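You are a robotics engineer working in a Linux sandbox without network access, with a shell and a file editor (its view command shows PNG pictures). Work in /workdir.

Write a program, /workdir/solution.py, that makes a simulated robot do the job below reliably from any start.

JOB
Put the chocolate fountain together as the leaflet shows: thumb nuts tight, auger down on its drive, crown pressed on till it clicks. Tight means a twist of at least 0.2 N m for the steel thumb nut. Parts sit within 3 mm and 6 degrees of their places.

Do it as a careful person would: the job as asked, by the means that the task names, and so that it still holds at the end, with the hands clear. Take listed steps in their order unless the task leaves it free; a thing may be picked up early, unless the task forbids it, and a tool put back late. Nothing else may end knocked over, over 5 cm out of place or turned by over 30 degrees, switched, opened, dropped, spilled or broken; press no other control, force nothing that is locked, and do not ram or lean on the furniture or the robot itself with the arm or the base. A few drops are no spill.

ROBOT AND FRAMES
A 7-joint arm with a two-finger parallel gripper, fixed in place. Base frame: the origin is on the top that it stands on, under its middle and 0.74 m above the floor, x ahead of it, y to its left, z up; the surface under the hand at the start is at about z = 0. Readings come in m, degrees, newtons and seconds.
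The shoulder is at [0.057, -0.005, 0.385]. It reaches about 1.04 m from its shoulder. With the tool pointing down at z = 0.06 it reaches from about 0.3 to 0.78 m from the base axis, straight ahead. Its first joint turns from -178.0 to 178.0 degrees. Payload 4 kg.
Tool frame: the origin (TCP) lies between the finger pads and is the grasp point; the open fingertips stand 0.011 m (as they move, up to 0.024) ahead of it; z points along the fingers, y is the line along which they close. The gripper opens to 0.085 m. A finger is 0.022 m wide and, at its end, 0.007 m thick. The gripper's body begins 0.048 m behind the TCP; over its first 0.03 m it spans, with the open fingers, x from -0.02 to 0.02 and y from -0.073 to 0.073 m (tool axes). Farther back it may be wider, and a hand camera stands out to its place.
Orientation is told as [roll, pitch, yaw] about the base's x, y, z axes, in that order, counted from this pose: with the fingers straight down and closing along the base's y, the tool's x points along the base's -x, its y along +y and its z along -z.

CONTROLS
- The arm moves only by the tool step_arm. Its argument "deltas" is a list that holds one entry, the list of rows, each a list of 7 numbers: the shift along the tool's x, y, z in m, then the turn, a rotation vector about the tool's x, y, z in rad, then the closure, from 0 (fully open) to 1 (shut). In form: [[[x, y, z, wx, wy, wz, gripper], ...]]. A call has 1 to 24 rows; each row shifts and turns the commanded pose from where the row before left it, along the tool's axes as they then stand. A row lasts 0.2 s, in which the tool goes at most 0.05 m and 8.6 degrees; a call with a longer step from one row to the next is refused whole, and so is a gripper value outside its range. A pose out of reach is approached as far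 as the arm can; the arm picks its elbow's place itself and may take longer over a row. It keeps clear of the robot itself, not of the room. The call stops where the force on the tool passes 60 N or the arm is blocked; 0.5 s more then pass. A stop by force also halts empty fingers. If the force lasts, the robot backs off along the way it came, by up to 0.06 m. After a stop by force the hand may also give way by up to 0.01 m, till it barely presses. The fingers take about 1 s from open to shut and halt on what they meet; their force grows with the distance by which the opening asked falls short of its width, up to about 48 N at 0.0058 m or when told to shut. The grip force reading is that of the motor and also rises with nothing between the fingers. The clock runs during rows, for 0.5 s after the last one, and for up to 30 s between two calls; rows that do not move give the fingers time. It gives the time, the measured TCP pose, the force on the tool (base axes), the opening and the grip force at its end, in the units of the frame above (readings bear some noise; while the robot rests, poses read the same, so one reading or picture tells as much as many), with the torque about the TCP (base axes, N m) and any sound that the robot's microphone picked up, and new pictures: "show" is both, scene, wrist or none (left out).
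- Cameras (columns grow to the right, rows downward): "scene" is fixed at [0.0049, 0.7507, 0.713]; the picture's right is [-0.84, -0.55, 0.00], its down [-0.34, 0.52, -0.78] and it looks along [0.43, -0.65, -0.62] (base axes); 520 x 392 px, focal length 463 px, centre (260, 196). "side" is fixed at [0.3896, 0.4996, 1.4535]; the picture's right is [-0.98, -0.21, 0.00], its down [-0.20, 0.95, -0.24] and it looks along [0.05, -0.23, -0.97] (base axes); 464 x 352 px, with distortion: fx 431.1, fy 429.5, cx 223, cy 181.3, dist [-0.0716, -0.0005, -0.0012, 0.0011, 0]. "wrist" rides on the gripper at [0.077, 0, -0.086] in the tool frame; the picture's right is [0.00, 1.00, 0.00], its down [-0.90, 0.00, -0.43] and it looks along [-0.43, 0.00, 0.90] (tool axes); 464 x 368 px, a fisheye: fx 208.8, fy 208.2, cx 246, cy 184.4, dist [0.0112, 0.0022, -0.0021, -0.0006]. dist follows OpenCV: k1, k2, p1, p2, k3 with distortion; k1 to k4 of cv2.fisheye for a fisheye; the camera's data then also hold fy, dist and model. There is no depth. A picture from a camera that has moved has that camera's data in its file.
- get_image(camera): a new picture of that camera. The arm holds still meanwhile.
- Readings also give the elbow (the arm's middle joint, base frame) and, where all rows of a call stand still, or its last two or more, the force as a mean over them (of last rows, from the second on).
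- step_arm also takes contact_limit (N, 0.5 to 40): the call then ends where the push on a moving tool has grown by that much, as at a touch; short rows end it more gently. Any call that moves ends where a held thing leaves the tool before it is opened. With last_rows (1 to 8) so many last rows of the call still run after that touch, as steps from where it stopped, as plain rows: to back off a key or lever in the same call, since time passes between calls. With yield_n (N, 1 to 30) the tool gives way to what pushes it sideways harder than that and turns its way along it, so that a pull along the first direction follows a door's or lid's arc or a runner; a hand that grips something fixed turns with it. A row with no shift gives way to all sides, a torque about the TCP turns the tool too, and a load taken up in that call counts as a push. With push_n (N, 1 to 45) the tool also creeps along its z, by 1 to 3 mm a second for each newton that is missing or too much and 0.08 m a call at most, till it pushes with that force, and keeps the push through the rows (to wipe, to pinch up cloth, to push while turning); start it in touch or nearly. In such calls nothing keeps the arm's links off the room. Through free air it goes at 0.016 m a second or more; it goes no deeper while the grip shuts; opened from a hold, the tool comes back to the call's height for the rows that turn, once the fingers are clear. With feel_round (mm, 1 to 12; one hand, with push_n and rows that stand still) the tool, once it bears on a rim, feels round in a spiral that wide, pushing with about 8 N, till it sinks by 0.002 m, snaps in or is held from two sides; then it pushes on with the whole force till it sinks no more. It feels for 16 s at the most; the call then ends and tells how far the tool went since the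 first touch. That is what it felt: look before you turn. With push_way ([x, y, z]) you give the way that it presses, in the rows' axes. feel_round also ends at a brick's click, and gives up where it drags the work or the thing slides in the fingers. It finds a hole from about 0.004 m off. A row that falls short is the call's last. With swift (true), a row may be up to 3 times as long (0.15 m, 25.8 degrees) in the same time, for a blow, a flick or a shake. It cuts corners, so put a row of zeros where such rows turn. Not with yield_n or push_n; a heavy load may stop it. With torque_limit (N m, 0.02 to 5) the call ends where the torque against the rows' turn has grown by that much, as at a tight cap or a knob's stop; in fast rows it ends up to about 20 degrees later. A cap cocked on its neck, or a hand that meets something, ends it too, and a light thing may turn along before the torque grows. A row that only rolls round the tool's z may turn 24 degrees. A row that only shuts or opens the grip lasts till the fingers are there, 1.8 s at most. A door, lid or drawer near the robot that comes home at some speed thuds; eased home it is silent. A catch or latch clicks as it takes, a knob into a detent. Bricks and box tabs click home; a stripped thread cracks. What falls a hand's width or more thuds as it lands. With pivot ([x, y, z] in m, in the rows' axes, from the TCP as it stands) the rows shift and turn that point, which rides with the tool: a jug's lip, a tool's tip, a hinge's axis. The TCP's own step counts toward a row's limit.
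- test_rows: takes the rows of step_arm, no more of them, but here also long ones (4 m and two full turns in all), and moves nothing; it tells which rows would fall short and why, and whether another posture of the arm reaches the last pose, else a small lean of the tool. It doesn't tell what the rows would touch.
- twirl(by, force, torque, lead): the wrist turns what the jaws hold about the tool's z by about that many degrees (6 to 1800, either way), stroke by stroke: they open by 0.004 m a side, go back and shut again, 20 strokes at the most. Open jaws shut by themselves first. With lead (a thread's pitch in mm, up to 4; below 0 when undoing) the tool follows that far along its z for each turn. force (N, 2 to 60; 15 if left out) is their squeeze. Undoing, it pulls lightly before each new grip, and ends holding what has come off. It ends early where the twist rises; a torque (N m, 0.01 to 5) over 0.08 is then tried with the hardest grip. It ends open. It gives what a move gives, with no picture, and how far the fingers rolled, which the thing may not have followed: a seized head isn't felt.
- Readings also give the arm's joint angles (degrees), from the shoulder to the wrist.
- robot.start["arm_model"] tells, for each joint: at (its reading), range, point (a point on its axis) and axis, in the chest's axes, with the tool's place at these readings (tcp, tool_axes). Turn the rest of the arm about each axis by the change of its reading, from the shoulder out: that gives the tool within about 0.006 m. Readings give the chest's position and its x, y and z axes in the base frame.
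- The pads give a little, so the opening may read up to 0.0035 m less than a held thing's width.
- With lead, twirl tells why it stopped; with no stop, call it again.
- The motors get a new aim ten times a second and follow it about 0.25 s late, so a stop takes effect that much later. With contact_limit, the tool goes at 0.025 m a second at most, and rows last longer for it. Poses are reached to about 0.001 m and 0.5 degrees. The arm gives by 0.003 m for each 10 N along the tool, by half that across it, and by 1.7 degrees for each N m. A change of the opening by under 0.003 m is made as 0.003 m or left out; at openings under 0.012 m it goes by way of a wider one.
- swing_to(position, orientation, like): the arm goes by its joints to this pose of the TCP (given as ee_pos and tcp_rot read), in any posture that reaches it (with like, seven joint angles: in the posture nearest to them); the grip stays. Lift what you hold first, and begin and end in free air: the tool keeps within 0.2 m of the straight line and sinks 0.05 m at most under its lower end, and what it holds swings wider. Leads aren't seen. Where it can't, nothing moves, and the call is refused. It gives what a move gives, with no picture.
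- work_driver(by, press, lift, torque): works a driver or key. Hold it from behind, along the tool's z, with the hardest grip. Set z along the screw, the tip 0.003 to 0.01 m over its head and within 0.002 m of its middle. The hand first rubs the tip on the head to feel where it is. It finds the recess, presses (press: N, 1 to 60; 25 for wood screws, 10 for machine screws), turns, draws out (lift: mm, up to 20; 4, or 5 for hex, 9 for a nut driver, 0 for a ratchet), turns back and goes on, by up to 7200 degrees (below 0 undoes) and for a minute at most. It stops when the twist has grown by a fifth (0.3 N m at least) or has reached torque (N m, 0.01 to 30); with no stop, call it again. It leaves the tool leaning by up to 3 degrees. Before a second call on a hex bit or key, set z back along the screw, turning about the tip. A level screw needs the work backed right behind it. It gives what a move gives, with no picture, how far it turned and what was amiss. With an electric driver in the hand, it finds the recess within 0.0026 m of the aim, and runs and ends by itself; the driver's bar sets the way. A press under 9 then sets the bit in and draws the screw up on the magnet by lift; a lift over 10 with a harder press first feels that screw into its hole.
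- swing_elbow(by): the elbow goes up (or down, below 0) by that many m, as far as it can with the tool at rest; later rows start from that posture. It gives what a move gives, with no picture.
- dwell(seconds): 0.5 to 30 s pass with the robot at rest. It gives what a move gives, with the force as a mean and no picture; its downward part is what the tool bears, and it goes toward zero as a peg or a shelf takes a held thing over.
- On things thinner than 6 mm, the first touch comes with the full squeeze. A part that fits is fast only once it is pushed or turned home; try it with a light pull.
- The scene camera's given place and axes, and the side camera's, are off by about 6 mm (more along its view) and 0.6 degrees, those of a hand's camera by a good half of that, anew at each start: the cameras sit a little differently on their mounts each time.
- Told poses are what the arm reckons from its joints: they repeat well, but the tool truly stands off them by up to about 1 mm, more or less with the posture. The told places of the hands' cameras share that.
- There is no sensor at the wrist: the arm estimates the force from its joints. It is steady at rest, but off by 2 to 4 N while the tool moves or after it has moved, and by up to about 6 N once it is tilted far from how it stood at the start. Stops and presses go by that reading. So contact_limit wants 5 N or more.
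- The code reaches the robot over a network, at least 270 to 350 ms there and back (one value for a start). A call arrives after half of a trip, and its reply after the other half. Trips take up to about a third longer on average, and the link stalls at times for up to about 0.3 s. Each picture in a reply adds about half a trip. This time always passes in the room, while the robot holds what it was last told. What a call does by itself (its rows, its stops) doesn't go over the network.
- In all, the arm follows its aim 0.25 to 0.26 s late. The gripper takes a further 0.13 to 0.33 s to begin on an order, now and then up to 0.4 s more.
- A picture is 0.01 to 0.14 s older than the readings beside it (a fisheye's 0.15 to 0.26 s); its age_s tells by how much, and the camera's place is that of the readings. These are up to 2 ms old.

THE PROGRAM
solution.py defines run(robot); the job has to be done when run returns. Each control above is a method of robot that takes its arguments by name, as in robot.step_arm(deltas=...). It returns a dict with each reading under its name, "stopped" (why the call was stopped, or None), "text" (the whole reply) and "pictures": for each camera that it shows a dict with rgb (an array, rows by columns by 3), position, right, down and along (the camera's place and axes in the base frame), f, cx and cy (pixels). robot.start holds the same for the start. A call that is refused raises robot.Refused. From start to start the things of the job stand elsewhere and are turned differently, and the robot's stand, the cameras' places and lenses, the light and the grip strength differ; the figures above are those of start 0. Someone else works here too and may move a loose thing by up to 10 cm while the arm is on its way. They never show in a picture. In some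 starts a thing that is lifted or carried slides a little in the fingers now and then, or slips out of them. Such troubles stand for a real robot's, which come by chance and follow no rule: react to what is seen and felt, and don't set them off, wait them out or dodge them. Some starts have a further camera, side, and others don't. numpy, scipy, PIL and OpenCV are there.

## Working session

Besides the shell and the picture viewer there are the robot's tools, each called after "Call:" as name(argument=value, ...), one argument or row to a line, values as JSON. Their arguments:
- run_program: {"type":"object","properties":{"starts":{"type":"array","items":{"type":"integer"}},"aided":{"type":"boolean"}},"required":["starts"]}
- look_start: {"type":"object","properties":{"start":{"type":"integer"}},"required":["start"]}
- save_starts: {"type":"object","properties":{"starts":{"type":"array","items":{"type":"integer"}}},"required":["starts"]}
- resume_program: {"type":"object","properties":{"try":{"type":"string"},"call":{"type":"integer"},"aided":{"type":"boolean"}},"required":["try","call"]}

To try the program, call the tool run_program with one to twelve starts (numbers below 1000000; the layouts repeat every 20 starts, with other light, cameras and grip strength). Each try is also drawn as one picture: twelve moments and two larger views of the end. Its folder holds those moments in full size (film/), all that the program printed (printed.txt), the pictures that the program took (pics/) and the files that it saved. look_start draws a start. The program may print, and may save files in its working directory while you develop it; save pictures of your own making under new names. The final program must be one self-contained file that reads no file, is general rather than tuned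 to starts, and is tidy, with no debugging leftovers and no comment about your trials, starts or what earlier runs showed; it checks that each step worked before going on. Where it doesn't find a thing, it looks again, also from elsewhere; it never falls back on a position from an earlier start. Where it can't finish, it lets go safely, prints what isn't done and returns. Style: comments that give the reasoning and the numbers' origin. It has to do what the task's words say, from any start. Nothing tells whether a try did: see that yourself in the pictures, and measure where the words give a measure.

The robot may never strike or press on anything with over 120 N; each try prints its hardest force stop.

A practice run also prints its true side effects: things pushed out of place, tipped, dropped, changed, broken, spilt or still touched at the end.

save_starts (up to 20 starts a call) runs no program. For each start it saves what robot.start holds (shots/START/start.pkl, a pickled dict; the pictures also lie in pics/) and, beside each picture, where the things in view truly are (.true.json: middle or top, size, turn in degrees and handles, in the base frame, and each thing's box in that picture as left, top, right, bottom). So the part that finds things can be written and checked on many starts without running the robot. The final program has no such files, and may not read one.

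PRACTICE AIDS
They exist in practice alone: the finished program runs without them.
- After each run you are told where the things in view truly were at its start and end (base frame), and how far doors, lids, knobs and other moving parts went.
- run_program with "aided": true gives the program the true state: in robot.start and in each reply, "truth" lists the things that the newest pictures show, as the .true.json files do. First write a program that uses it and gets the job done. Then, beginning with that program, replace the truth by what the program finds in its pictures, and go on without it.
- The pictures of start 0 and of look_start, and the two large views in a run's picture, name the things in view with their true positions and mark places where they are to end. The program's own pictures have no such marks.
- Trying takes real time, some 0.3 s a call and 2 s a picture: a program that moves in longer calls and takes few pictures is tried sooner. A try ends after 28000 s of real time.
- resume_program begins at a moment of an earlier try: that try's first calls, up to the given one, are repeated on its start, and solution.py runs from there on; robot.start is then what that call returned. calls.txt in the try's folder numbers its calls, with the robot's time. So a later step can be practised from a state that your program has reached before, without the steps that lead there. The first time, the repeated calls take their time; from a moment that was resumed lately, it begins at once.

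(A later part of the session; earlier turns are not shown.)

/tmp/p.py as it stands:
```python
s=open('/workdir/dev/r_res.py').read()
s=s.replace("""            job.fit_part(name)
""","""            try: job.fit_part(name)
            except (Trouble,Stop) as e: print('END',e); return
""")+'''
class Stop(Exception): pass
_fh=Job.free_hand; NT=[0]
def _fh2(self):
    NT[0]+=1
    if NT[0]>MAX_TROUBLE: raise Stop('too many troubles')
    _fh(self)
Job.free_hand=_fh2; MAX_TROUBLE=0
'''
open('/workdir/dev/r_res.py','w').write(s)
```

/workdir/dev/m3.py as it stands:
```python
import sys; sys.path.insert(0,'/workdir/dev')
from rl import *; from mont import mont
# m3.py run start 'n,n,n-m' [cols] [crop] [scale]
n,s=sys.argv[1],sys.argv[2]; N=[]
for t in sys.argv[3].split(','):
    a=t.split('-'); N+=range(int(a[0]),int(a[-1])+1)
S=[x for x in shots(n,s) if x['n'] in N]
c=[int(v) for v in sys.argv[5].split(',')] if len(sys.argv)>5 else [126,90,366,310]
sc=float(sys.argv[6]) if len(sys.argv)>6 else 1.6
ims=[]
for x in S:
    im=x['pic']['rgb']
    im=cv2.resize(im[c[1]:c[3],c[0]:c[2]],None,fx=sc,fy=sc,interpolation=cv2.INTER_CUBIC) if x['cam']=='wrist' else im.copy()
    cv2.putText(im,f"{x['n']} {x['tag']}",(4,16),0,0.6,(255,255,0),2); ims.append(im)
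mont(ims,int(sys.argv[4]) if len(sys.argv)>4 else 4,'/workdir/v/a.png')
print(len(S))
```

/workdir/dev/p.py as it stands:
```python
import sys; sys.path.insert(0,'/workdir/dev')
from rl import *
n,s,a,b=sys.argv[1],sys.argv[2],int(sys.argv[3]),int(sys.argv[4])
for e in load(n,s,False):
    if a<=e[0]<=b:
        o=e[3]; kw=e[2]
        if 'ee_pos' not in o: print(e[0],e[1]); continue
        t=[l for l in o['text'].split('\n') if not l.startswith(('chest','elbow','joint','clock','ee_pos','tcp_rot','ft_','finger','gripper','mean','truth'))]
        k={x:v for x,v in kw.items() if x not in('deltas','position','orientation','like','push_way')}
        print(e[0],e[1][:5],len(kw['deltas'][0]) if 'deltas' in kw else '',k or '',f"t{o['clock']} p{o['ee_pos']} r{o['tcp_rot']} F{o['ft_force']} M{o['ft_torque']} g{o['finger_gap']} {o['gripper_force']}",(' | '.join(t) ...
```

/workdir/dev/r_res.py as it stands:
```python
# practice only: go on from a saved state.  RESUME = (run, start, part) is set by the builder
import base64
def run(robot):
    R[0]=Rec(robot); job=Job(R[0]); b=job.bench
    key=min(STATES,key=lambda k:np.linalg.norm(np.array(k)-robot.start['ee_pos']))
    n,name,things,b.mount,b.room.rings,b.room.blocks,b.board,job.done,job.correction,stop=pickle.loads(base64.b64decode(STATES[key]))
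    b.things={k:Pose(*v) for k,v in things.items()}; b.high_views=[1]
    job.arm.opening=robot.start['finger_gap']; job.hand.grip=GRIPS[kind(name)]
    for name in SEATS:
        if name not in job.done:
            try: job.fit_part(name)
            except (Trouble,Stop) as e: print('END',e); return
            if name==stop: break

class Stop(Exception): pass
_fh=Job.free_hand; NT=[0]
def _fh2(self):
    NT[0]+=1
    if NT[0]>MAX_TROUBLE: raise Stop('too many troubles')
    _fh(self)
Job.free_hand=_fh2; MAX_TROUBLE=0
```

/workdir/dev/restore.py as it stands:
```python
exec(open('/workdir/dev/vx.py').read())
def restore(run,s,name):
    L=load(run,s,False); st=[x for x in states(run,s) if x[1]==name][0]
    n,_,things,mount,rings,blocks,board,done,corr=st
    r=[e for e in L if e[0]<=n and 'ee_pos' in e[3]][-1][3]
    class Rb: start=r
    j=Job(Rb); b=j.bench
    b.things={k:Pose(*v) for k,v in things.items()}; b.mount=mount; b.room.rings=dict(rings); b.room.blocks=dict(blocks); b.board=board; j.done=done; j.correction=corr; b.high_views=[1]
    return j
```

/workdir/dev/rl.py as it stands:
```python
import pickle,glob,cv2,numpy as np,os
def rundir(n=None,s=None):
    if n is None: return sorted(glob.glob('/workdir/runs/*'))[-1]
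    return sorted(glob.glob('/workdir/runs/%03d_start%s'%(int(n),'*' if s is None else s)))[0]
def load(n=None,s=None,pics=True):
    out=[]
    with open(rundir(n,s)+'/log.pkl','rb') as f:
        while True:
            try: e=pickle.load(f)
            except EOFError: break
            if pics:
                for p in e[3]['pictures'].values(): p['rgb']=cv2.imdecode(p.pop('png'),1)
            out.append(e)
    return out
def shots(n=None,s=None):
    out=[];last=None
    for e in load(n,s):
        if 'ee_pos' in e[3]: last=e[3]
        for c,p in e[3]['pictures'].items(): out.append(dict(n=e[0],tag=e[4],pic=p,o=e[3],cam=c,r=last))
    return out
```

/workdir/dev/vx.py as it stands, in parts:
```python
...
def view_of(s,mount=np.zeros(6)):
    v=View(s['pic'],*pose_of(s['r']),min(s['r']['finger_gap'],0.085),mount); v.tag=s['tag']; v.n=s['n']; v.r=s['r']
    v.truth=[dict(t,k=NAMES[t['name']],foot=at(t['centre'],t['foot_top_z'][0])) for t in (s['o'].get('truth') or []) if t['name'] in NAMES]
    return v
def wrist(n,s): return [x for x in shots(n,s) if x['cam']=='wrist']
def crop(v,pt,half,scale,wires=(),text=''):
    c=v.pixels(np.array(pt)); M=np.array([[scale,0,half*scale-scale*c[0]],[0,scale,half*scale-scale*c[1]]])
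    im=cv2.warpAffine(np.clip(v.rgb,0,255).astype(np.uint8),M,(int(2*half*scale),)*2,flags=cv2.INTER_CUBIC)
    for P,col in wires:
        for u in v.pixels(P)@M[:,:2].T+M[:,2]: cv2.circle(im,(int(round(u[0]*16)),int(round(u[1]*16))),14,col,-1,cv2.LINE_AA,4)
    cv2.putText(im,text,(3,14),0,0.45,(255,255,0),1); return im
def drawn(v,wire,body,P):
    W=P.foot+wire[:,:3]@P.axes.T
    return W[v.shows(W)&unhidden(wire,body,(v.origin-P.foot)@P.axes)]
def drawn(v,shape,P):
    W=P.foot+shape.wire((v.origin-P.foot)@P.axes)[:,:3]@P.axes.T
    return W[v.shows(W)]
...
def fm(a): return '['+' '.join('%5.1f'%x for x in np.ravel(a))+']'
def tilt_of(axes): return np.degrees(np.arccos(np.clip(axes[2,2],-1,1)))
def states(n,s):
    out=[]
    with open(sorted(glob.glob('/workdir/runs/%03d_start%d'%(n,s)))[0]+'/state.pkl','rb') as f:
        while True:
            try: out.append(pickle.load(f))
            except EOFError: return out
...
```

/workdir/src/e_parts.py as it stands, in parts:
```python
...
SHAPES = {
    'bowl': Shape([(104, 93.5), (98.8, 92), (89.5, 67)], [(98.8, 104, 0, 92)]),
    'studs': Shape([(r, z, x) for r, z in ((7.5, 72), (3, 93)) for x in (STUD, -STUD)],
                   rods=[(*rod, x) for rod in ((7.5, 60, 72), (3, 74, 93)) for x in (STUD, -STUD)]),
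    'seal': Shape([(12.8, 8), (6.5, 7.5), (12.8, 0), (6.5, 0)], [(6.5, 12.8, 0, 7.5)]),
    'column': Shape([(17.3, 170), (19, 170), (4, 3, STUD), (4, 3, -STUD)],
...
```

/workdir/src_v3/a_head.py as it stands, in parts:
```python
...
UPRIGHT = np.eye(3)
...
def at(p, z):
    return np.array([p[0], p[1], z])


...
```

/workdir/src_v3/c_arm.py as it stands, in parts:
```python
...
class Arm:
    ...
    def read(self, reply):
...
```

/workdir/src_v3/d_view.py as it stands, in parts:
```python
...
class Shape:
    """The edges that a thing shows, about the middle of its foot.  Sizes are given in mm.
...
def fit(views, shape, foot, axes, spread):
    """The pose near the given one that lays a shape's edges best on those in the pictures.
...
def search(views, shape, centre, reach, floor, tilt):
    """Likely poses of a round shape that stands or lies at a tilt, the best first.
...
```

```bash
cd /workdir; sed -n '/== crown/,$p' runs/032_start127/dbg.txt | head -24 | cut -c1-170; n=$(grep "== crown" runs/032_start127/dbg.txt | cut -d' ' -f1); python3 dev/p.py 32 127 $((n+5)) $((n+16)) 70; python3 dev/m3.py 32 127 "$((n+10))-$((n+42))" 4
```

```text
426 == crown 1059.0
430 there crown [0.1 1.4 -0.0] 0.40
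433 there crown [0.0 -0.2 0.0] 0.51
437 TROUBLE the part slipped out of the fingers
443 spots [('[372.9 165.0 22.8]', '0.17'), ('[394.9 215.0 22.8]', '0.03')]
461 spots [('[374.9 165.0 22.8]', '0.22'), ('[176.9 297.0 42.8]', '0.20'), ('[666.9 31.0 22.8]', '0.03'), ('[694.9 59.0 22.8]', '0.02')]
479 TROUBLE the crown is not to be found
490 base views [0.2 0.0] 0.56 0.59
490 base moved [-0.1 -0.4] turn 0.0 at [572.4 134.4] -39.1
496 spots [('[170.1 295.4 42.8]', '0.21')]
504 spots [('[164.1 297.4 42.8]', '0.19'), ('[384.1 161.4 22.8]', '0.15')]
515 TROUBLE the crown is not to be found
526 base views [0.4 -0.2] 0.59 0.61
526 base moved [-0.0 0.1] turn 0.0 at [572.4 134.4] -39.1
532 spots [('[172.1 295.4 42.8]', '0.21')]
540 spots [('[164.1 297.4 42.8]', '0.20'), ('[382.1 161.4 22.8]', '0.16')]
551 TROUBLE the crown is not to be found
561 base views [-0.1 -0.3] 0.59 0.62
561 base moved [0.1 0.0] turn 0.0 at [572.5 134.5] -39.1
567 spots [('[172.1 295.4 42.8]', '0.21')]
575 spots [('[166.1 297.4 42.8]', '0.19'), ('[380.1 161.4 22.8]', '0.16')]
585 TROUBLE the crown is not to be found
595 base views [0.4 -0.2] 0.58 0.60
595 base moved [-0.4 -0.1] turn 0.0 at [572.1 134.3] -39.1
431 step_ 1  t1069.6 p[0.2311, 0.3766, 0.0925] r[0.0, -0.1, -149.8] F[0.5, -0.7, 0.7] M[-0.04, 0.06, 0.13] g0.0796 0.1 
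432 step_ 9 {'contact_limit': 10} t1072.2 p[0.231, 0.3768, 0.0524] r[0.0, 0.0, -149.9] F[0.6, -1.0, 1.5] M[0.13, 0.08, 0.08] g0.0796 0.0 
433 get_image
434 step_ 1  t1075.6 p[0.2313, 0.3768, 0.0527] r[0.0, 0.0, -149.9] F[0.9, -0.6, 4.0] M[0.07, 0.02, 0.01] g0.0547 40.4 
435 get_image
436 step_ 12 {'contact_limit': 20} t1079.6 p[0.2306, 0.3762, 0.1122] r[0.0, 0.0, -149.9] F[0.6, -0.7, 0.3] M[0.14, 0.01, 0.09] g0.0547 41.4 
437 swing   t1082.4 p[0.4703, 0.2781, 0.2231] r[-0.3, 0.0, 166.5] F[-0.8, -0.2, 1.3] M[0.06, -0.19, -0.05] g0.0436 0.1 heard: thud | stopped: the held thing left the tool; the commanded pos
438 step_ 1  t1084.1 p[0.4671, 0.2805, 0.2202] r[-0.2, -0.1, 167.0] F[0.7, -1.0, 2.1] M[0.12, -0.13, 0.04] g0.0716 0.0 
439 step_ 5  t1086.0 p[0.4674, 0.2807, 0.2808] r[-0.3, 0.0, 167.0] F[0.0, -0.5, 0.5] M[0.14, 0.07, 0.19] g0.0716 0.0 
440 swing   t1092.6 p[0.4889, 0.2889, 0.2194] r[0.1, 10.0, 30.6] F[0.2, -1.1, 0.6] M[0.11, -0.01, 0.0] g0.0716 0.0 
441 get_image
442 swing   t1096.1 p[0.4666, 0.2989, 0.2194] r[-0.1, 9.9, 100.7] F[1.1, -0.6, 1.1] M[0.27, 0.0, 0.07] g0.0716 0.1 
10
```

View /workdir/v/a.png

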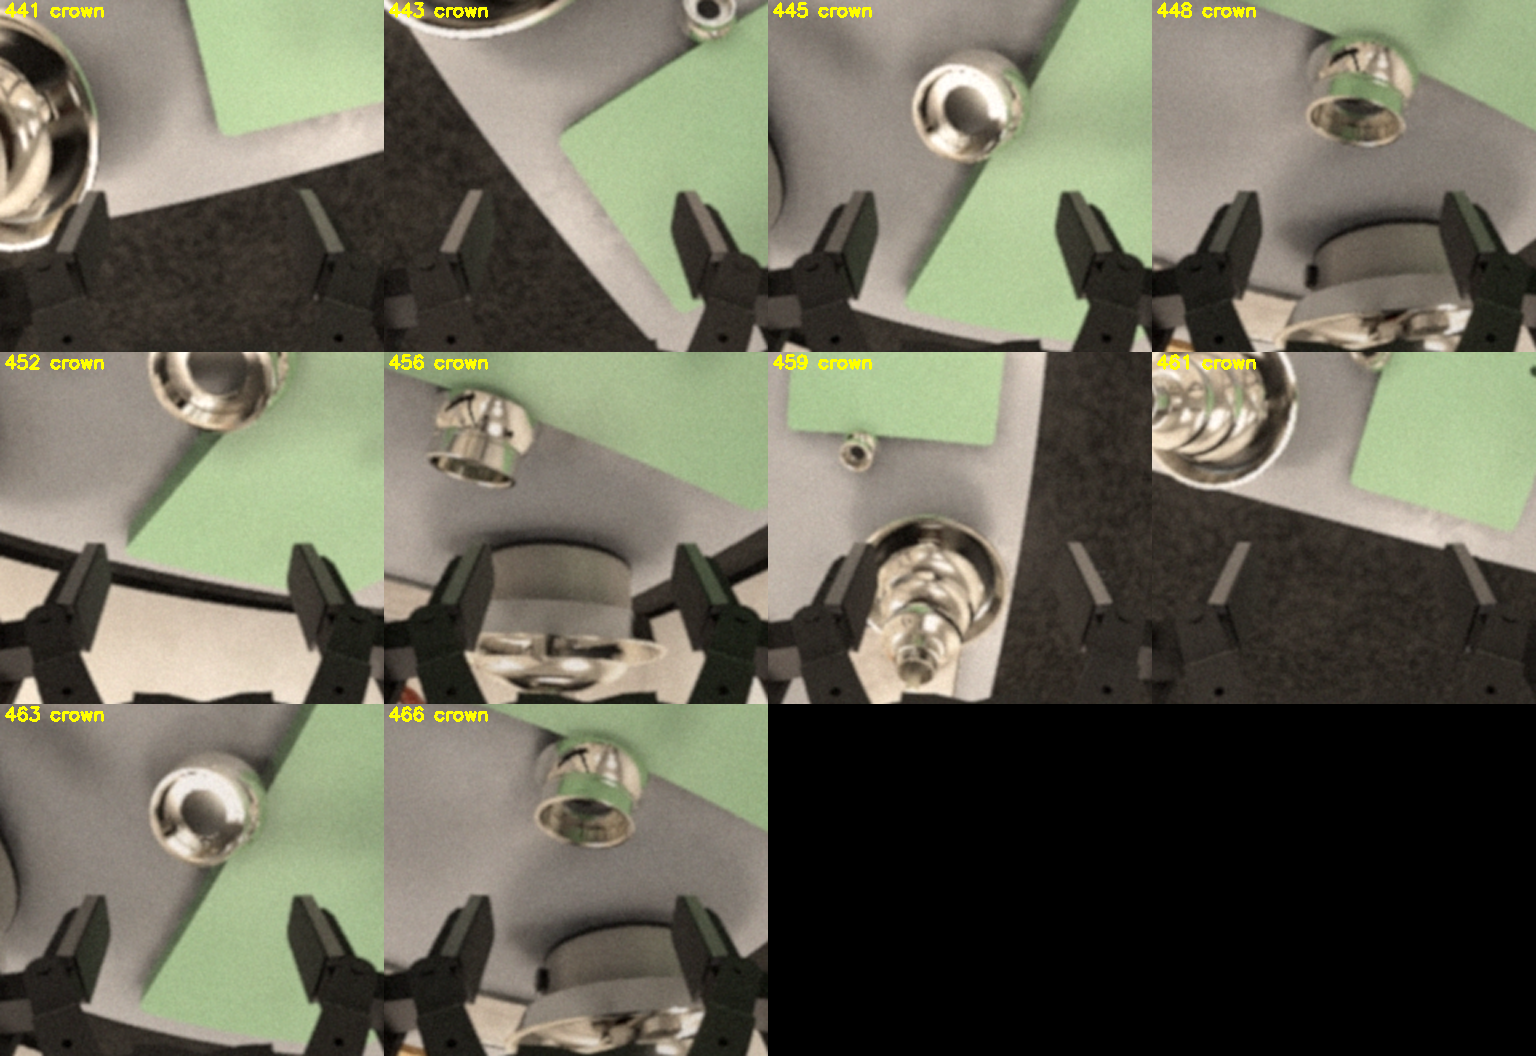

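```bash
cd /workdir && cat > /tmp/t10.py <<'E'
import sys,glob,os; sys.path.insert(0,'/workdir/dev')
from rl import *
for d in sorted(glob.glob('/workdir/runs/0*_start*')):
    run,s=os.path.basename(d).split('_start'); run=int(run); s=int(s)
    if run in range(23,29) or not os.path.exists(d+'/log.pkl'): continue
    try: L=load(run,s,False)
    except Exception as e: continue
    prev=None; t0=None; z0=None
    for e in L:
        o=e[3]
        if 'ee_pos' not in o: continue
        if prev and o['gripper_force']>20 and prev['gripper_force']<20: t0=o['clock']; p0=np.array(o['ee_pos'])
        if 'left the tool' in (o.get('stopped') or '') and prev['gripper_force']>20 and np.linalg.norm(np.array(o['ee_pos'])-p0)>0.01:
            dp=np.array(o['ee_pos'])-p0
            print(run,s,e[4],e[1][:5],'dt %.1f dz %.0f dxy %.0f'%(o['clock']-t0,1000*dp[2],1000*np.hypot(*dp[:2])),'thud' in o['text'],end=' | ')
        prev=o
E
python3 /tmp/t10.py; echo; cat dev/r_sab.py
```

```text
17 10 at:crown step_ dt 1.4 dz 50 dxy 1 False | 17 7 at:column step_ dt 1.7 dz 50 dxy 0 False | 19 40 nut 1 step_ dt 2.1 dz 50 dxy 0 False | 20 40 large step_ dt 2.4 dz 60 dxy 1 False | 20 44 nut 1 step_ dt 2.2 dz 52 dxy 1 False | 20 50 nut 2 step_ dt 2.3 dz 60 dxy 1 False | 29 103 column step_ dt 4.1 dz 90 dxy 0 False | 29 103 small step_ dt 2.2 dz 47 dxy 0 False | 29 109 seal swing dt 6.0 dz 119 dxy 236 False | 29 109 large step_ dt 2.4 dz 60 dxy 1 False | 29 115 column step_ dt 3.9 dz 121 dxy 1 False | 29 115 nut 2 step_ dt 2.7 dz 60 dxy 0 False | 31 117 column swing dt 10.1 dz 121 dxy 30 True | 31 117 nut 2 step_ dt 2.6 dz 31 dxy 1 False | 31 119 small swing dt 6.0 dz 127 dxy 109 False | 32 120 middle step_ dt 3.4 dz 49 dxy 1 False | 32 127 crown swing dt 6.8 dz 170 dxy 259 True | 
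# practice only: drop parts on purpose to exercise the recovery
_lift=Hand.lift; DROPPED=set()
def _lift2(self,name):
    _lift(self,name); arm=self.arm
    if name in DROPPED or name in('seal','column','nut 2','middle','sleeve 2') or not stands(self.held_pose()): return
    DROPPED.add(name)
    tilted=int(round(arm.robot.start['ee_pos'][0]*1e4))%2
    if tilted and kind(name) in('nut','sleeve','auger') and stands(self.held_pose()):
        p,ax=arm.aim
        if name=='auger':
            w=self.bench.board[0]-p; w[2]=0; w/=np.linalg.norm(w)
            arm.move((p+0.03*w-0.025*UP,rot_of(np.cross(UP,w)*.12)@ax))
        else:
            a=-85 if kind(name)=='nut' else 85
            a=-70 if kind(name)=='nut' else 85
            tip=p+self.grip.depth*ax[:,2]; ax2=ax@rot_y(-a)
            arm.move((tip-self.grip.depth*ax2[:,2],ax2)); arm.shift(-(0.045 if name!='nut 2' else .03)*UP,step=.005,contact_limit=10)
    DBG('SABOTAGE',name,tilted); load=arm.load; arm.load=None
    arm.jaws(self.opening(0.012)); raise Lost('dropped on purpose')
Hand.lift=_lift2
class Stop(Exception): pass
_fh=Job.free_hand; NT={}
def _fh2(self):
    NT[R[0].tag]=NT.get(R[0].tag,0)+1
    if NT[R[0].tag]==4: raise Stop('too many troubles')
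    _fh(self)
Job.free_hand=_fh2
_run2=run
def run(robot):
    try: _run2(robot)
    except Stop as e: print('END',e)
```

```bash
cd /workdir && cp -r src src_v4 && cat > /tmp/t11.py <<'E'
exec(open('/workdir/dev/restore.py').read())
import time
j=restore(32,127,'crown'); b=j.bench
W={x['n']:view_of(x,b.mount) for x in wrist(32,127) if x['n']>425}
full=Shape([(28.5,28),(27,28),(21,13),(12,12.5),(22,0),(19.5,0),(22,12)],[(27,28.5,20,28),(22,27,14,20),(19.5,22,0,14),(12,22,10.5,12.4)],[(22,1,11,0)])
def rest(shape,t):
    c,s=np.cos(np.radians(t)),np.sin(np.radians(t))
    return max(o*s-z*c for _,o,*zs in shape.body for z in zs)
for ns in ((445,448),(463,466)):
    V=[W[n] for n in ns]; t0=time.time(); res=[]
    for tilt in range(0,181,15):
        G=search(V,full,np.array([0.373,0.165,0.02]),0.025,lambda xy:rest(full,tilt),tilt)[:3]
        P=[fit(V,full,g.foot,g.axes,(2,2,2,5,5,0)) for g in G]
        res.append((tilt,round(G[0].score,2),max(P,key=lambda p:p.score)))
    print(ns,'%.0fs'%(time.time()-t0),[(t,g,int(tilt_of(p.axes)),round(p.score,2)) for t,g,p in res])
    P=max((r[2] for r in res),key=lambda p:p.score); print(fm(1000*(P.foot+.014*P.axes[:,2])),fm(P.axes[:,2]))
ims=[crop(W[n],P.foot+.014*P.axes[:,2],55,3.5,[(drawn(W[n],full,P),(0,255,0))]) for n in (445,448,456)]
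cv2.imwrite('v/a.png',np.hstack(ims)[...,::-1])
E
python3 /tmp/t11.py
```

```text
(445, 448) 19s [(0, np.float64(0.42), 1, 0.24), (15, np.float64(0.41), 18, 0.21), (30, np.float64(0.4), 32, 0.23), (45, np.float64(0.39), 39, 0.23), (60, np.float64(0.38), 57, 0.2), (75, np.float64(0.32), 68, 0.19), (90, np.float64(0.31), 88, 0.18), (105, np.float64(0.29), 106, 0.16), (120, np.float64(0.31), 124, 0.19), (135, np.float64(0.41), 141, 0.26), (150, np.float64(0.51), 155, 0.35), (165, np.float64(0.51), 158, 0.34), (180, np.float64(0.41), 175, 0.26)]
[373.1 168.7  23.5] [ -0.3   0.3  -0.9]
(463, 466) 19s [(0, np.float64(0.41), 6, 0.23), (15, np.float64(0.41), 17, 0.22), (30, np.float64(0.38), 32, 0.23), (45, np.float64(0.41), 50, 0.23), (60, np.float64(0.38), 53, 0.23), (75, np.float64(0.3), 64, 0.19), (90, np.float64(0.32), 86, 0.18), (105, np.float64(0.3), 107, 0.17), (120, np.float64(0.33), 127, 0.18), (135, np.float64(0.39), 138, 0.24), (150, np.float64(0.49), 155, 0.34), (165, np.float64(0.53), 159, 0.34), (180, np.float64(0.41), 175, 0.26)]
[373.4 167.9  24.0] [ -0.2   0.3  -0.9]
```

View /workdir/v/a.png

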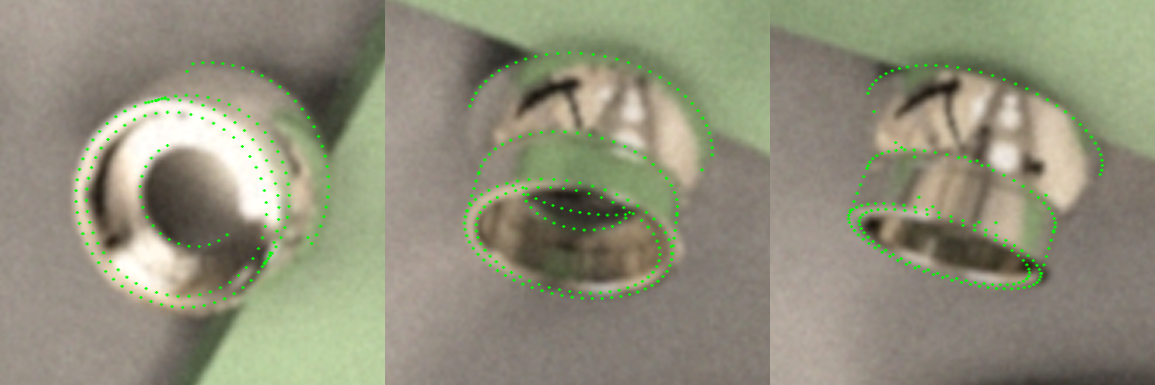

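```bash
cd /workdir && cat > /tmp/t12.py <<'E'
exec(open('/workdir/dev/restore.py').read())
j=restore(32,127,'crown'); b=j.bench
W={x['n']:view_of(x,b.mount) for x in wrist(32,127) if x['n']>425}
V=[W[n] for n in (445,448,456,463,466)]
def mk(ro=22,ri=19.5,zs=12,rh=12,zh=12.5,rods=True):
    return Shape([(28.5,28),(27,28),(21,13),(rh,zh),(ro,0),(ri,0),(ro,zs)],[(27,28.5,20,28),(22,27,14,20),(ri,ro,0,14),(rh,ro,10.5,12.4)],[(ro,1,11,0)] if rods else [])
G=search(V[:2],mk(),np.array([0.373,0.165,0.02]),0.02,lambda xy:0.037,155)[0]
P=fit(V,mk(),G.foot,G.axes,(2,2,2,5,5,0)); print(P.score)
for k,vals in (('ro',(20.5,21,21.5,22,22.5)),('ri',(18.5,19,19.5,20)),('zs',(10,11,12,13)),('rh',(10,11,12,13)),('zh',(10.5,11.5,12.5))):
    print(k,[(v,round(fit(V,mk(**{k:v}),P.foot,P.axes,(1,1,1,2,2,0)).score,3)) for v in vals])
# upright comparisons
for run,s in ((32,138),(32,120),(32,131),(31,122),(29,105)):
    st=states(run,s); mount=st[-1][3]; foot=st[-1][2]['crown'][0]
    X=wrist(run,s); C=[view_of(x,mount) for x in X if x['tag']=='crown']; far=[view_of(x,mount) for x in X[2:4]]
    home=at(st[-1][2]['bowl'][0],0.232)
    o=[]
    for sh in (SHAPES['crown'],mk(21.5,19.2)):
        o.append(' '.join('%.2f'%fit(v,sh,f,UPRIGHT,(2,2,0,0,0,0)).score for v,f in ((far,foot),(C[:1],foot),(C[1:2],foot),(C[-2:],home))))
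    print(s,*o,sep=' | ')
E
python3 /tmp/t12.py
```

```text
0.3096298910933774
ro [(20.5, 0.284), (21, 0.283), (21.5, 0.297), (22, 0.316), (22.5, 0.332)]
ri [(18.5, 0.306), (19, 0.311), (19.5, 0.316), (20, 0.314)]
zs [(10, 0.31), (11, 0.31), (12, 0.316), (13, 0.322)]
rh [(10, 0.299), (11, 0.309), (12, 0.316), (13, 0.302)]
zh [(10.5, 0.304), (11.5, 0.311), (12.5, 0.316)]
138 | 0.36 0.37 0.48 0.37 | 0.35 0.42 0.45 0.39
120 | 0.37 0.40 0.51 0.39 | 0.39 0.43 0.47 0.40
131 | 0.37 0.38 0.46 0.33 | 0.38 0.40 0.44 0.36
122 | 0.35 0.44 0.39 0.33 | 0.34 0.42 0.38 0.32
105 | 0.35 0.44 0.42 0.33 | 0.32 0.45 0.40 0.36
```

```bash
cd /workdir && cat build.sh && wc -l src/*.py && cat src/a_head.py src/b_kin.py
```

```text
#!/bin/sh
# usage: build.sh extra files...   (dev build) ; no args: final build
cd /workdir
cat src/*.py "$@" > solution.py
python3 -m py_compile solution.py
   86 src/a_head.py
  192 src/b_kin.py
  181 src/c_arm.py
  300 src/d_view.py
  106 src/e_parts.py
  285 src/f_bench.py
  299 src/g_hand.py
  330 src/h_job.py
 1779 total
"""Put the chocolate fountain together in the leaflet's order.

Seal on the drive, column on the studs, two thumb nuts, auger, large tier, sleeve, middle
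tier, sleeve, small tier, crown.  Every part is found with the hand camera just before it is
gripped and measured again in the hand beside its place.  Lengths are in m, angles in degrees.
"""
import itertools
from collections import namedtuple
from contextlib import suppress
from functools import cached_property, lru_cache

import cv2
import numpy as np
from scipy.ndimage import maximum_filter
from scipy.optimize import least_squares
from scipy.spatial.transform import Rotation

UP = np.array([0.0, 0.0, 1.0])
UPRIGHT = np.eye(3)
BOARD_TOP, TRAY_TOP, BOWL_FLOOR = 0.02, 0.004, 0.06


class Trouble(Exception):
    """A step did not work; it may be tried again."""


class Lost(Trouble):
    """The part has left the fingers."""


class OutOfReach(Trouble):
    """The arm has stopped short of a pose."""


# ---------------------------------------------------------------------------- geometry

def rot_z(deg):
    c, s = np.cos(np.radians(deg)), np.sin(np.radians(deg))
    return np.array([[c, -s, 0], [s, c, 0], [0, 0, 1]])


def rot_y(deg):
    c, s = np.cos(np.radians(deg)), np.sin(np.radians(deg))
    return np.array([[c, 0, s], [0, 1, 0], [-s, 0, c]])


def rot_of(vector):
    return Rotation.from_rotvec(vector).as_matrix()


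def turn_of(matrix):
    return Rotation.from_matrix(matrix).as_rotvec()


def heading(deg):
    return rot_z(deg)[:, 0]


def bearing(v):
    return float(np.degrees(np.arctan2(v[1], v[0])))


def wrap(deg, period=360):
    return (deg + period / 2) % period - period / 2


def at(p, z):
    return np.array([p[0], p[1], z])


def apart(a, b):
    """Level distance of two points."""
    return float(np.hypot(a[0] - b[0], a[1] - b[1]))


FINGERS_DOWN = np.diag([-1.0, 1.0, -1.0])


def hand_axes(side, lean):
    """Tool axes with the camera on the bearing `side` and the jaws closing level.

    lean > 0 tips the hand toward the camera's side, lean < 0 brings the camera on top.
    """
    return rot_z(side + 180) @ FINGERS_DOWN @ rot_y(-lean)


# ---------------------------------------------------------------------------- the arm's shape

# Shoulder, link lengths and the links' side offsets: arm_model with all joints turned to zero.
SHOULDER = np.array([0.06, 0.0, 0.3848])
UPPER_ARM, FOREARM, WRIST_TO_TCP = 0.4208, 0.3143, 0.3095
JOINT_LOW = np.array([-175, -126, -175, 2, -175, -117, -175])
JOINT_HIGH = np.array([175, 126, 175, 145, 175, 117, 175])
HALF_TURN = np.diag([-1.0, -1.0, 1.0])
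CAMERA_IN_HAND = np.array([0.077, 0.0, -0.086])
WIDEST = 0.085


def forward(q):
    """TCP, tool axes, elbow and wrist at the joint angles q."""
    upper = rot_z(q[0]) @ rot_y(q[1])
    rolled = upper @ rot_z(-q[2])
    elbow = SHOULDER + upper @ [0, -0.0118, UPPER_ARM] + rolled @ [0, 0.0128, 0]
    fore = rolled @ rot_y(q[3])
    wrist = elbow + FOREARM * fore[:, 2]
    axes = fore @ rot_z(-q[4]) @ rot_y(q[5]) @ rot_z(-q[6]) @ HALF_TURN
    return wrist + WRIST_TO_TCP * axes[:, 2], axes, elbow, wrist


def inverse(p, axes, swivel, flip):
    """Joint angles for a pose (side offsets neglected), or None if it is out of reach.

    swivel turns the elbow away from its highest place; flip (+-1) is the wrist bend's sign.
    """
    reach = p - WRIST_TO_TCP * axes[:, 2] - SHOULDER
    d = np.linalg.norm(reach)
    bend = (d * d - UPPER_ARM ** 2 - FOREARM ** 2) / (2 * UPPER_ARM * FOREARM)
    if abs(bend) >= 1:
        return None
    u = reach / d
    top = (UP - u * u[2]) / np.hypot(u[0], u[1])
    across = np.array([u[1], -u[0], 0]) / np.hypot(u[0], u[1])
    out = top * np.cos(np.radians(swivel)) + across * np.sin(np.radians(swivel))
    along = (d * d + UPPER_ARM ** 2 - FOREARM ** 2) / (2 * d)
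    elbow = along * u + np.sqrt(UPPER_ARM ** 2 - along ** 2) * out
    sign = 1 if elbow[:2] @ reach[:2] > 0 else -1
    q1, q2 = bearing(sign * elbow), sign * np.degrees(np.arccos(elbow[2] / UPPER_ARM))
    upper = rot_z(q1) @ rot_y(q2)
    q3, q4 = -bearing(upper.T @ (reach - elbow)), np.degrees(np.arccos(bend))
    m = (upper @ rot_z(-q3) @ rot_y(q4)).T @ axes @ HALF_TURN
    q6 = flip * np.degrees(np.arccos(np.clip(m[2, 2], -1, 1)))
    return np.array([q1, q2, q3, q4, -bearing(flip * m[:, 2]), q6,
                     -bearing([-flip * m[2, 0], flip * m[2, 1]])])


def follow(q, p, axes):
    """The joint angles next to q that reach a nearby pose, as the arm's own rows find them."""
    q = np.array(q, float)
    for _ in range(40):
        p0, axes0 = forward(q)[:2]
        error = np.r_[p - p0, 0.3 * turn_of(axes @ axes0.T)]
        size = np.linalg.norm(error)
        if size < 3e-4:
            return q
        columns = []
        for step in np.eye(7) * 0.01:
            p1, axes1 = forward(q + step)[:2]
            m = axes1 @ axes0.T
            columns.append(np.r_[p1 - p0, 0.3 * m[2, 1], 0.3 * m[0, 2], 0.3 * m[1, 0]] / 0.01)
        jac = np.array(columns).T
        change = jac.T @ np.linalg.solve(jac @ jac.T + 1e-8 * np.eye(6),
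                                         error * min(1, 0.03 / size))
        q = np.clip(q + change, JOINT_LOW + 1, JOINT_HIGH - 1)
    return None


def joint_margin(q):
    """Degrees to the nearest joint stop; the elbow, which needs fewer, counts thrice."""
    room = np.minimum(q - JOINT_LOW, JOINT_HIGH - q)
    room[3] = min(3 * (JOINT_HIGH[3] - q[3]), q[3] - 10)
    return room.min()


def fingertip(opening):
    """How far the tips stand ahead of the TCP: 0.011 open, 0.024 shut, on a 0.057 link."""
    return 0.024 - 0.0573 + np.sqrt(0.0573 ** 2 - (opening / 2 - 0.006) ** 2)


def beads(a, b, radius):
    """Balls (x, y, z, radius) that fill the rod from a to b."""
    count = int(np.linalg.norm(np.subtract(b, a)) / max(radius, 0.006)) + 2
    return np.c_[np.linspace(a, b, count), np.full(count, radius)]


@lru_cache
def hand_balls(opening):
    """The gripper as balls in the tool frame, after its outline in the scene camera."""
    h, t = opening / 2, fingertip(opening)
    rods = []
    for sx, sy in itertools.product((-1, 1), repeat=2):
        for x, (y0, z0), (y1, z1), radius in (
                (0.008, (h + 0.003, t - 0.003), (h + 0.003, t - 0.035), 0.003),   # pad
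                (0.004, (h + 0.008, t - 0.012), (h + 0.008, t - 0.040), 0.004),   # its back
                (0.008, (h + 0.007, t - 0.044), (h + 0.027, t - 0.050), 0.006),   # knuckle
                (0.007, (h + 0.027, t - 0.050), (0.064, -0.080), 0.007),          # outer link
                (0.014, (h + 0.007, t - 0.050), (0.013, -0.080), 0.006),          # inner link
                (0.011, (0.0, -0.054), (0.015, -0.054), 0.006),                   # palm
                (0.011, (0.015, -0.054), (0.038, -0.088), 0.006)):
            rods.append(beads((sx * x, sy * y0, z0), (sx * x, sy * y1, z1), radius))
    for y in (-0.014, 0, 0.014):                                  # the box opposite the camera
        rods.append(beads((-0.054, y, -0.090), (-0.054, y, -0.122), 0.004))
        rods.append(beads((-0.054, y, -0.090), (-0.036, y, -0.090), 0.004))
    rods.append([[*(0.028 * heading(a) - 0.114 * UP), 0.01] for a in range(0, 360, 30)])
    rods.append(beads((0, 0, -0.135), (0, 0, -0.21), 0.040))      # body
    rods.append(beads((0, 0, -0.24), (0, 0, -0.31), 0.050))       # wrist
    rods.append(beads((0.04, 0, -0.128), (0.07, 0, -0.11), 0.008))
    rods.append([[0.084, 0, -0.103, 0.021]])                      # hand camera
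    rods.append(beads((0.064, -0.03, -0.16), (0.064, 0.03, -0.16), 0.022))
    return np.vstack(rods)


def placed(balls, p, axes):
    return np.c_[p + balls[:, :3] @ axes.T, balls[:, 3]]


def raised(pose, by):
    return pose[0] + by * UP, pose[1]


def ways_up(q, pose):
    """The joint angles at heights straight above a pose, as far up as the arm can follow."""
    found = {}
    for height in (0, 0.03, 0.06, 0.1, 0.15, 0.21, 0.28):
        q = follow(q, *raised(pose, height))
        if q is None:
            break
        found[height] = q
    return found


def link_balls(q):
    _, _, elbow, wrist = forward(q)
    return np.vstack([beads((SHOULDER + elbow) / 2, elbow, 0.055), beads(elbow, wrist, 0.05)])


def block(middle, axes, half, top):
    """An upright block on a rectangle as its faces: rows (outward normal, offset)."""
    return np.array([[*(s * axes[:, i]), s * axes[:, i] @ middle + half[i]]
                     for i in (0, 1) for s in (1, -1)] + [[*UP, top]])


def outside(faces, balls):
    """How far balls stay outside a block."""
    return ((balls[:, :3] @ faces[:, :3].T - faces[:, 3]).max(axis=1) - balls[:, 3]).min()


# The plate that carries the arm.  It is only 0.033 thick, so low things may reach under it.
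PLATE = block(np.array([0.016, 0.043, 0]), UPRIGHT, (0.105, 0.173), 0.102)


class Room:
    """What the arm must keep clear of: the table, blocks and upright rings."""

    def __init__(self):
        # A ring is (x, y, inner radius, outer radius, bottom, top).  On the plate stand a pole
        # and the arm's own foot.  The pole counts twice as thick as it is, since swing_to keeps
        # the links that far from it.
        self.rings = {'robot': [(-0.06, 0.17, 0, 0.068, 0, 2.0), (0.06, 0, 0, 0.06, 0, 0.44)]}
        self.blocks = {'plate': PLATE, 'table': np.array([[*UP, 0]])}

    def clearance(self, balls, skip=()):
        p, radius = balls[:, :3], balls[:, 3]
        rings = np.array([r for name, own in self.rings.items() if name not in skip for r in own])
        rho = np.hypot(p[:, :1] - rings[:, 0], p[:, 1:2] - rings[:, 1])
        level = np.maximum(np.maximum(rings[:, 2] - rho, rho - rings[:, 3]), 0)
        upright = np.maximum(np.maximum(rings[:, 4] - p[:, 2:], p[:, 2:] - rings[:, 5]), 0)
        gaps = [outside(faces, balls) for name, faces in self.blocks.items() if name not in skip]
        return min(gaps + [(np.hypot(level, upright).min(axis=1) - radius).min()])

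    def postures(self, poses):
        """(cost, joint angles per pose) for every posture that follows the poses freely."""
        found = []
        for swivel, flip in itertools.product((0, 15, -15, 30, -30), (1, -1)):
            qs = [inverse(p, axes, swivel, flip) for p, axes in poses]
            if any(q is None for q in qs):
                break
            margin = min(joint_margin(q) for q in qs)
            jump = max([np.abs(a - b).max() for a, b in zip(qs, qs[1:])], default=0)
            if margin < 7 or jump > 75:
                continue
            if min(self.clearance(link_balls(q)) for q in (qs[0], qs[-1])) < 0.03:
                continue
            # A nearly straight wrist makes small turns of the tool into large ones of joints.
            straight = max(0, 20 - min(abs(q[5]) for q in qs))
            found.append((0.6 * abs(swivel) + 2 * max(0, 30 - margin) + 3 * straight, qs))
        return found
```

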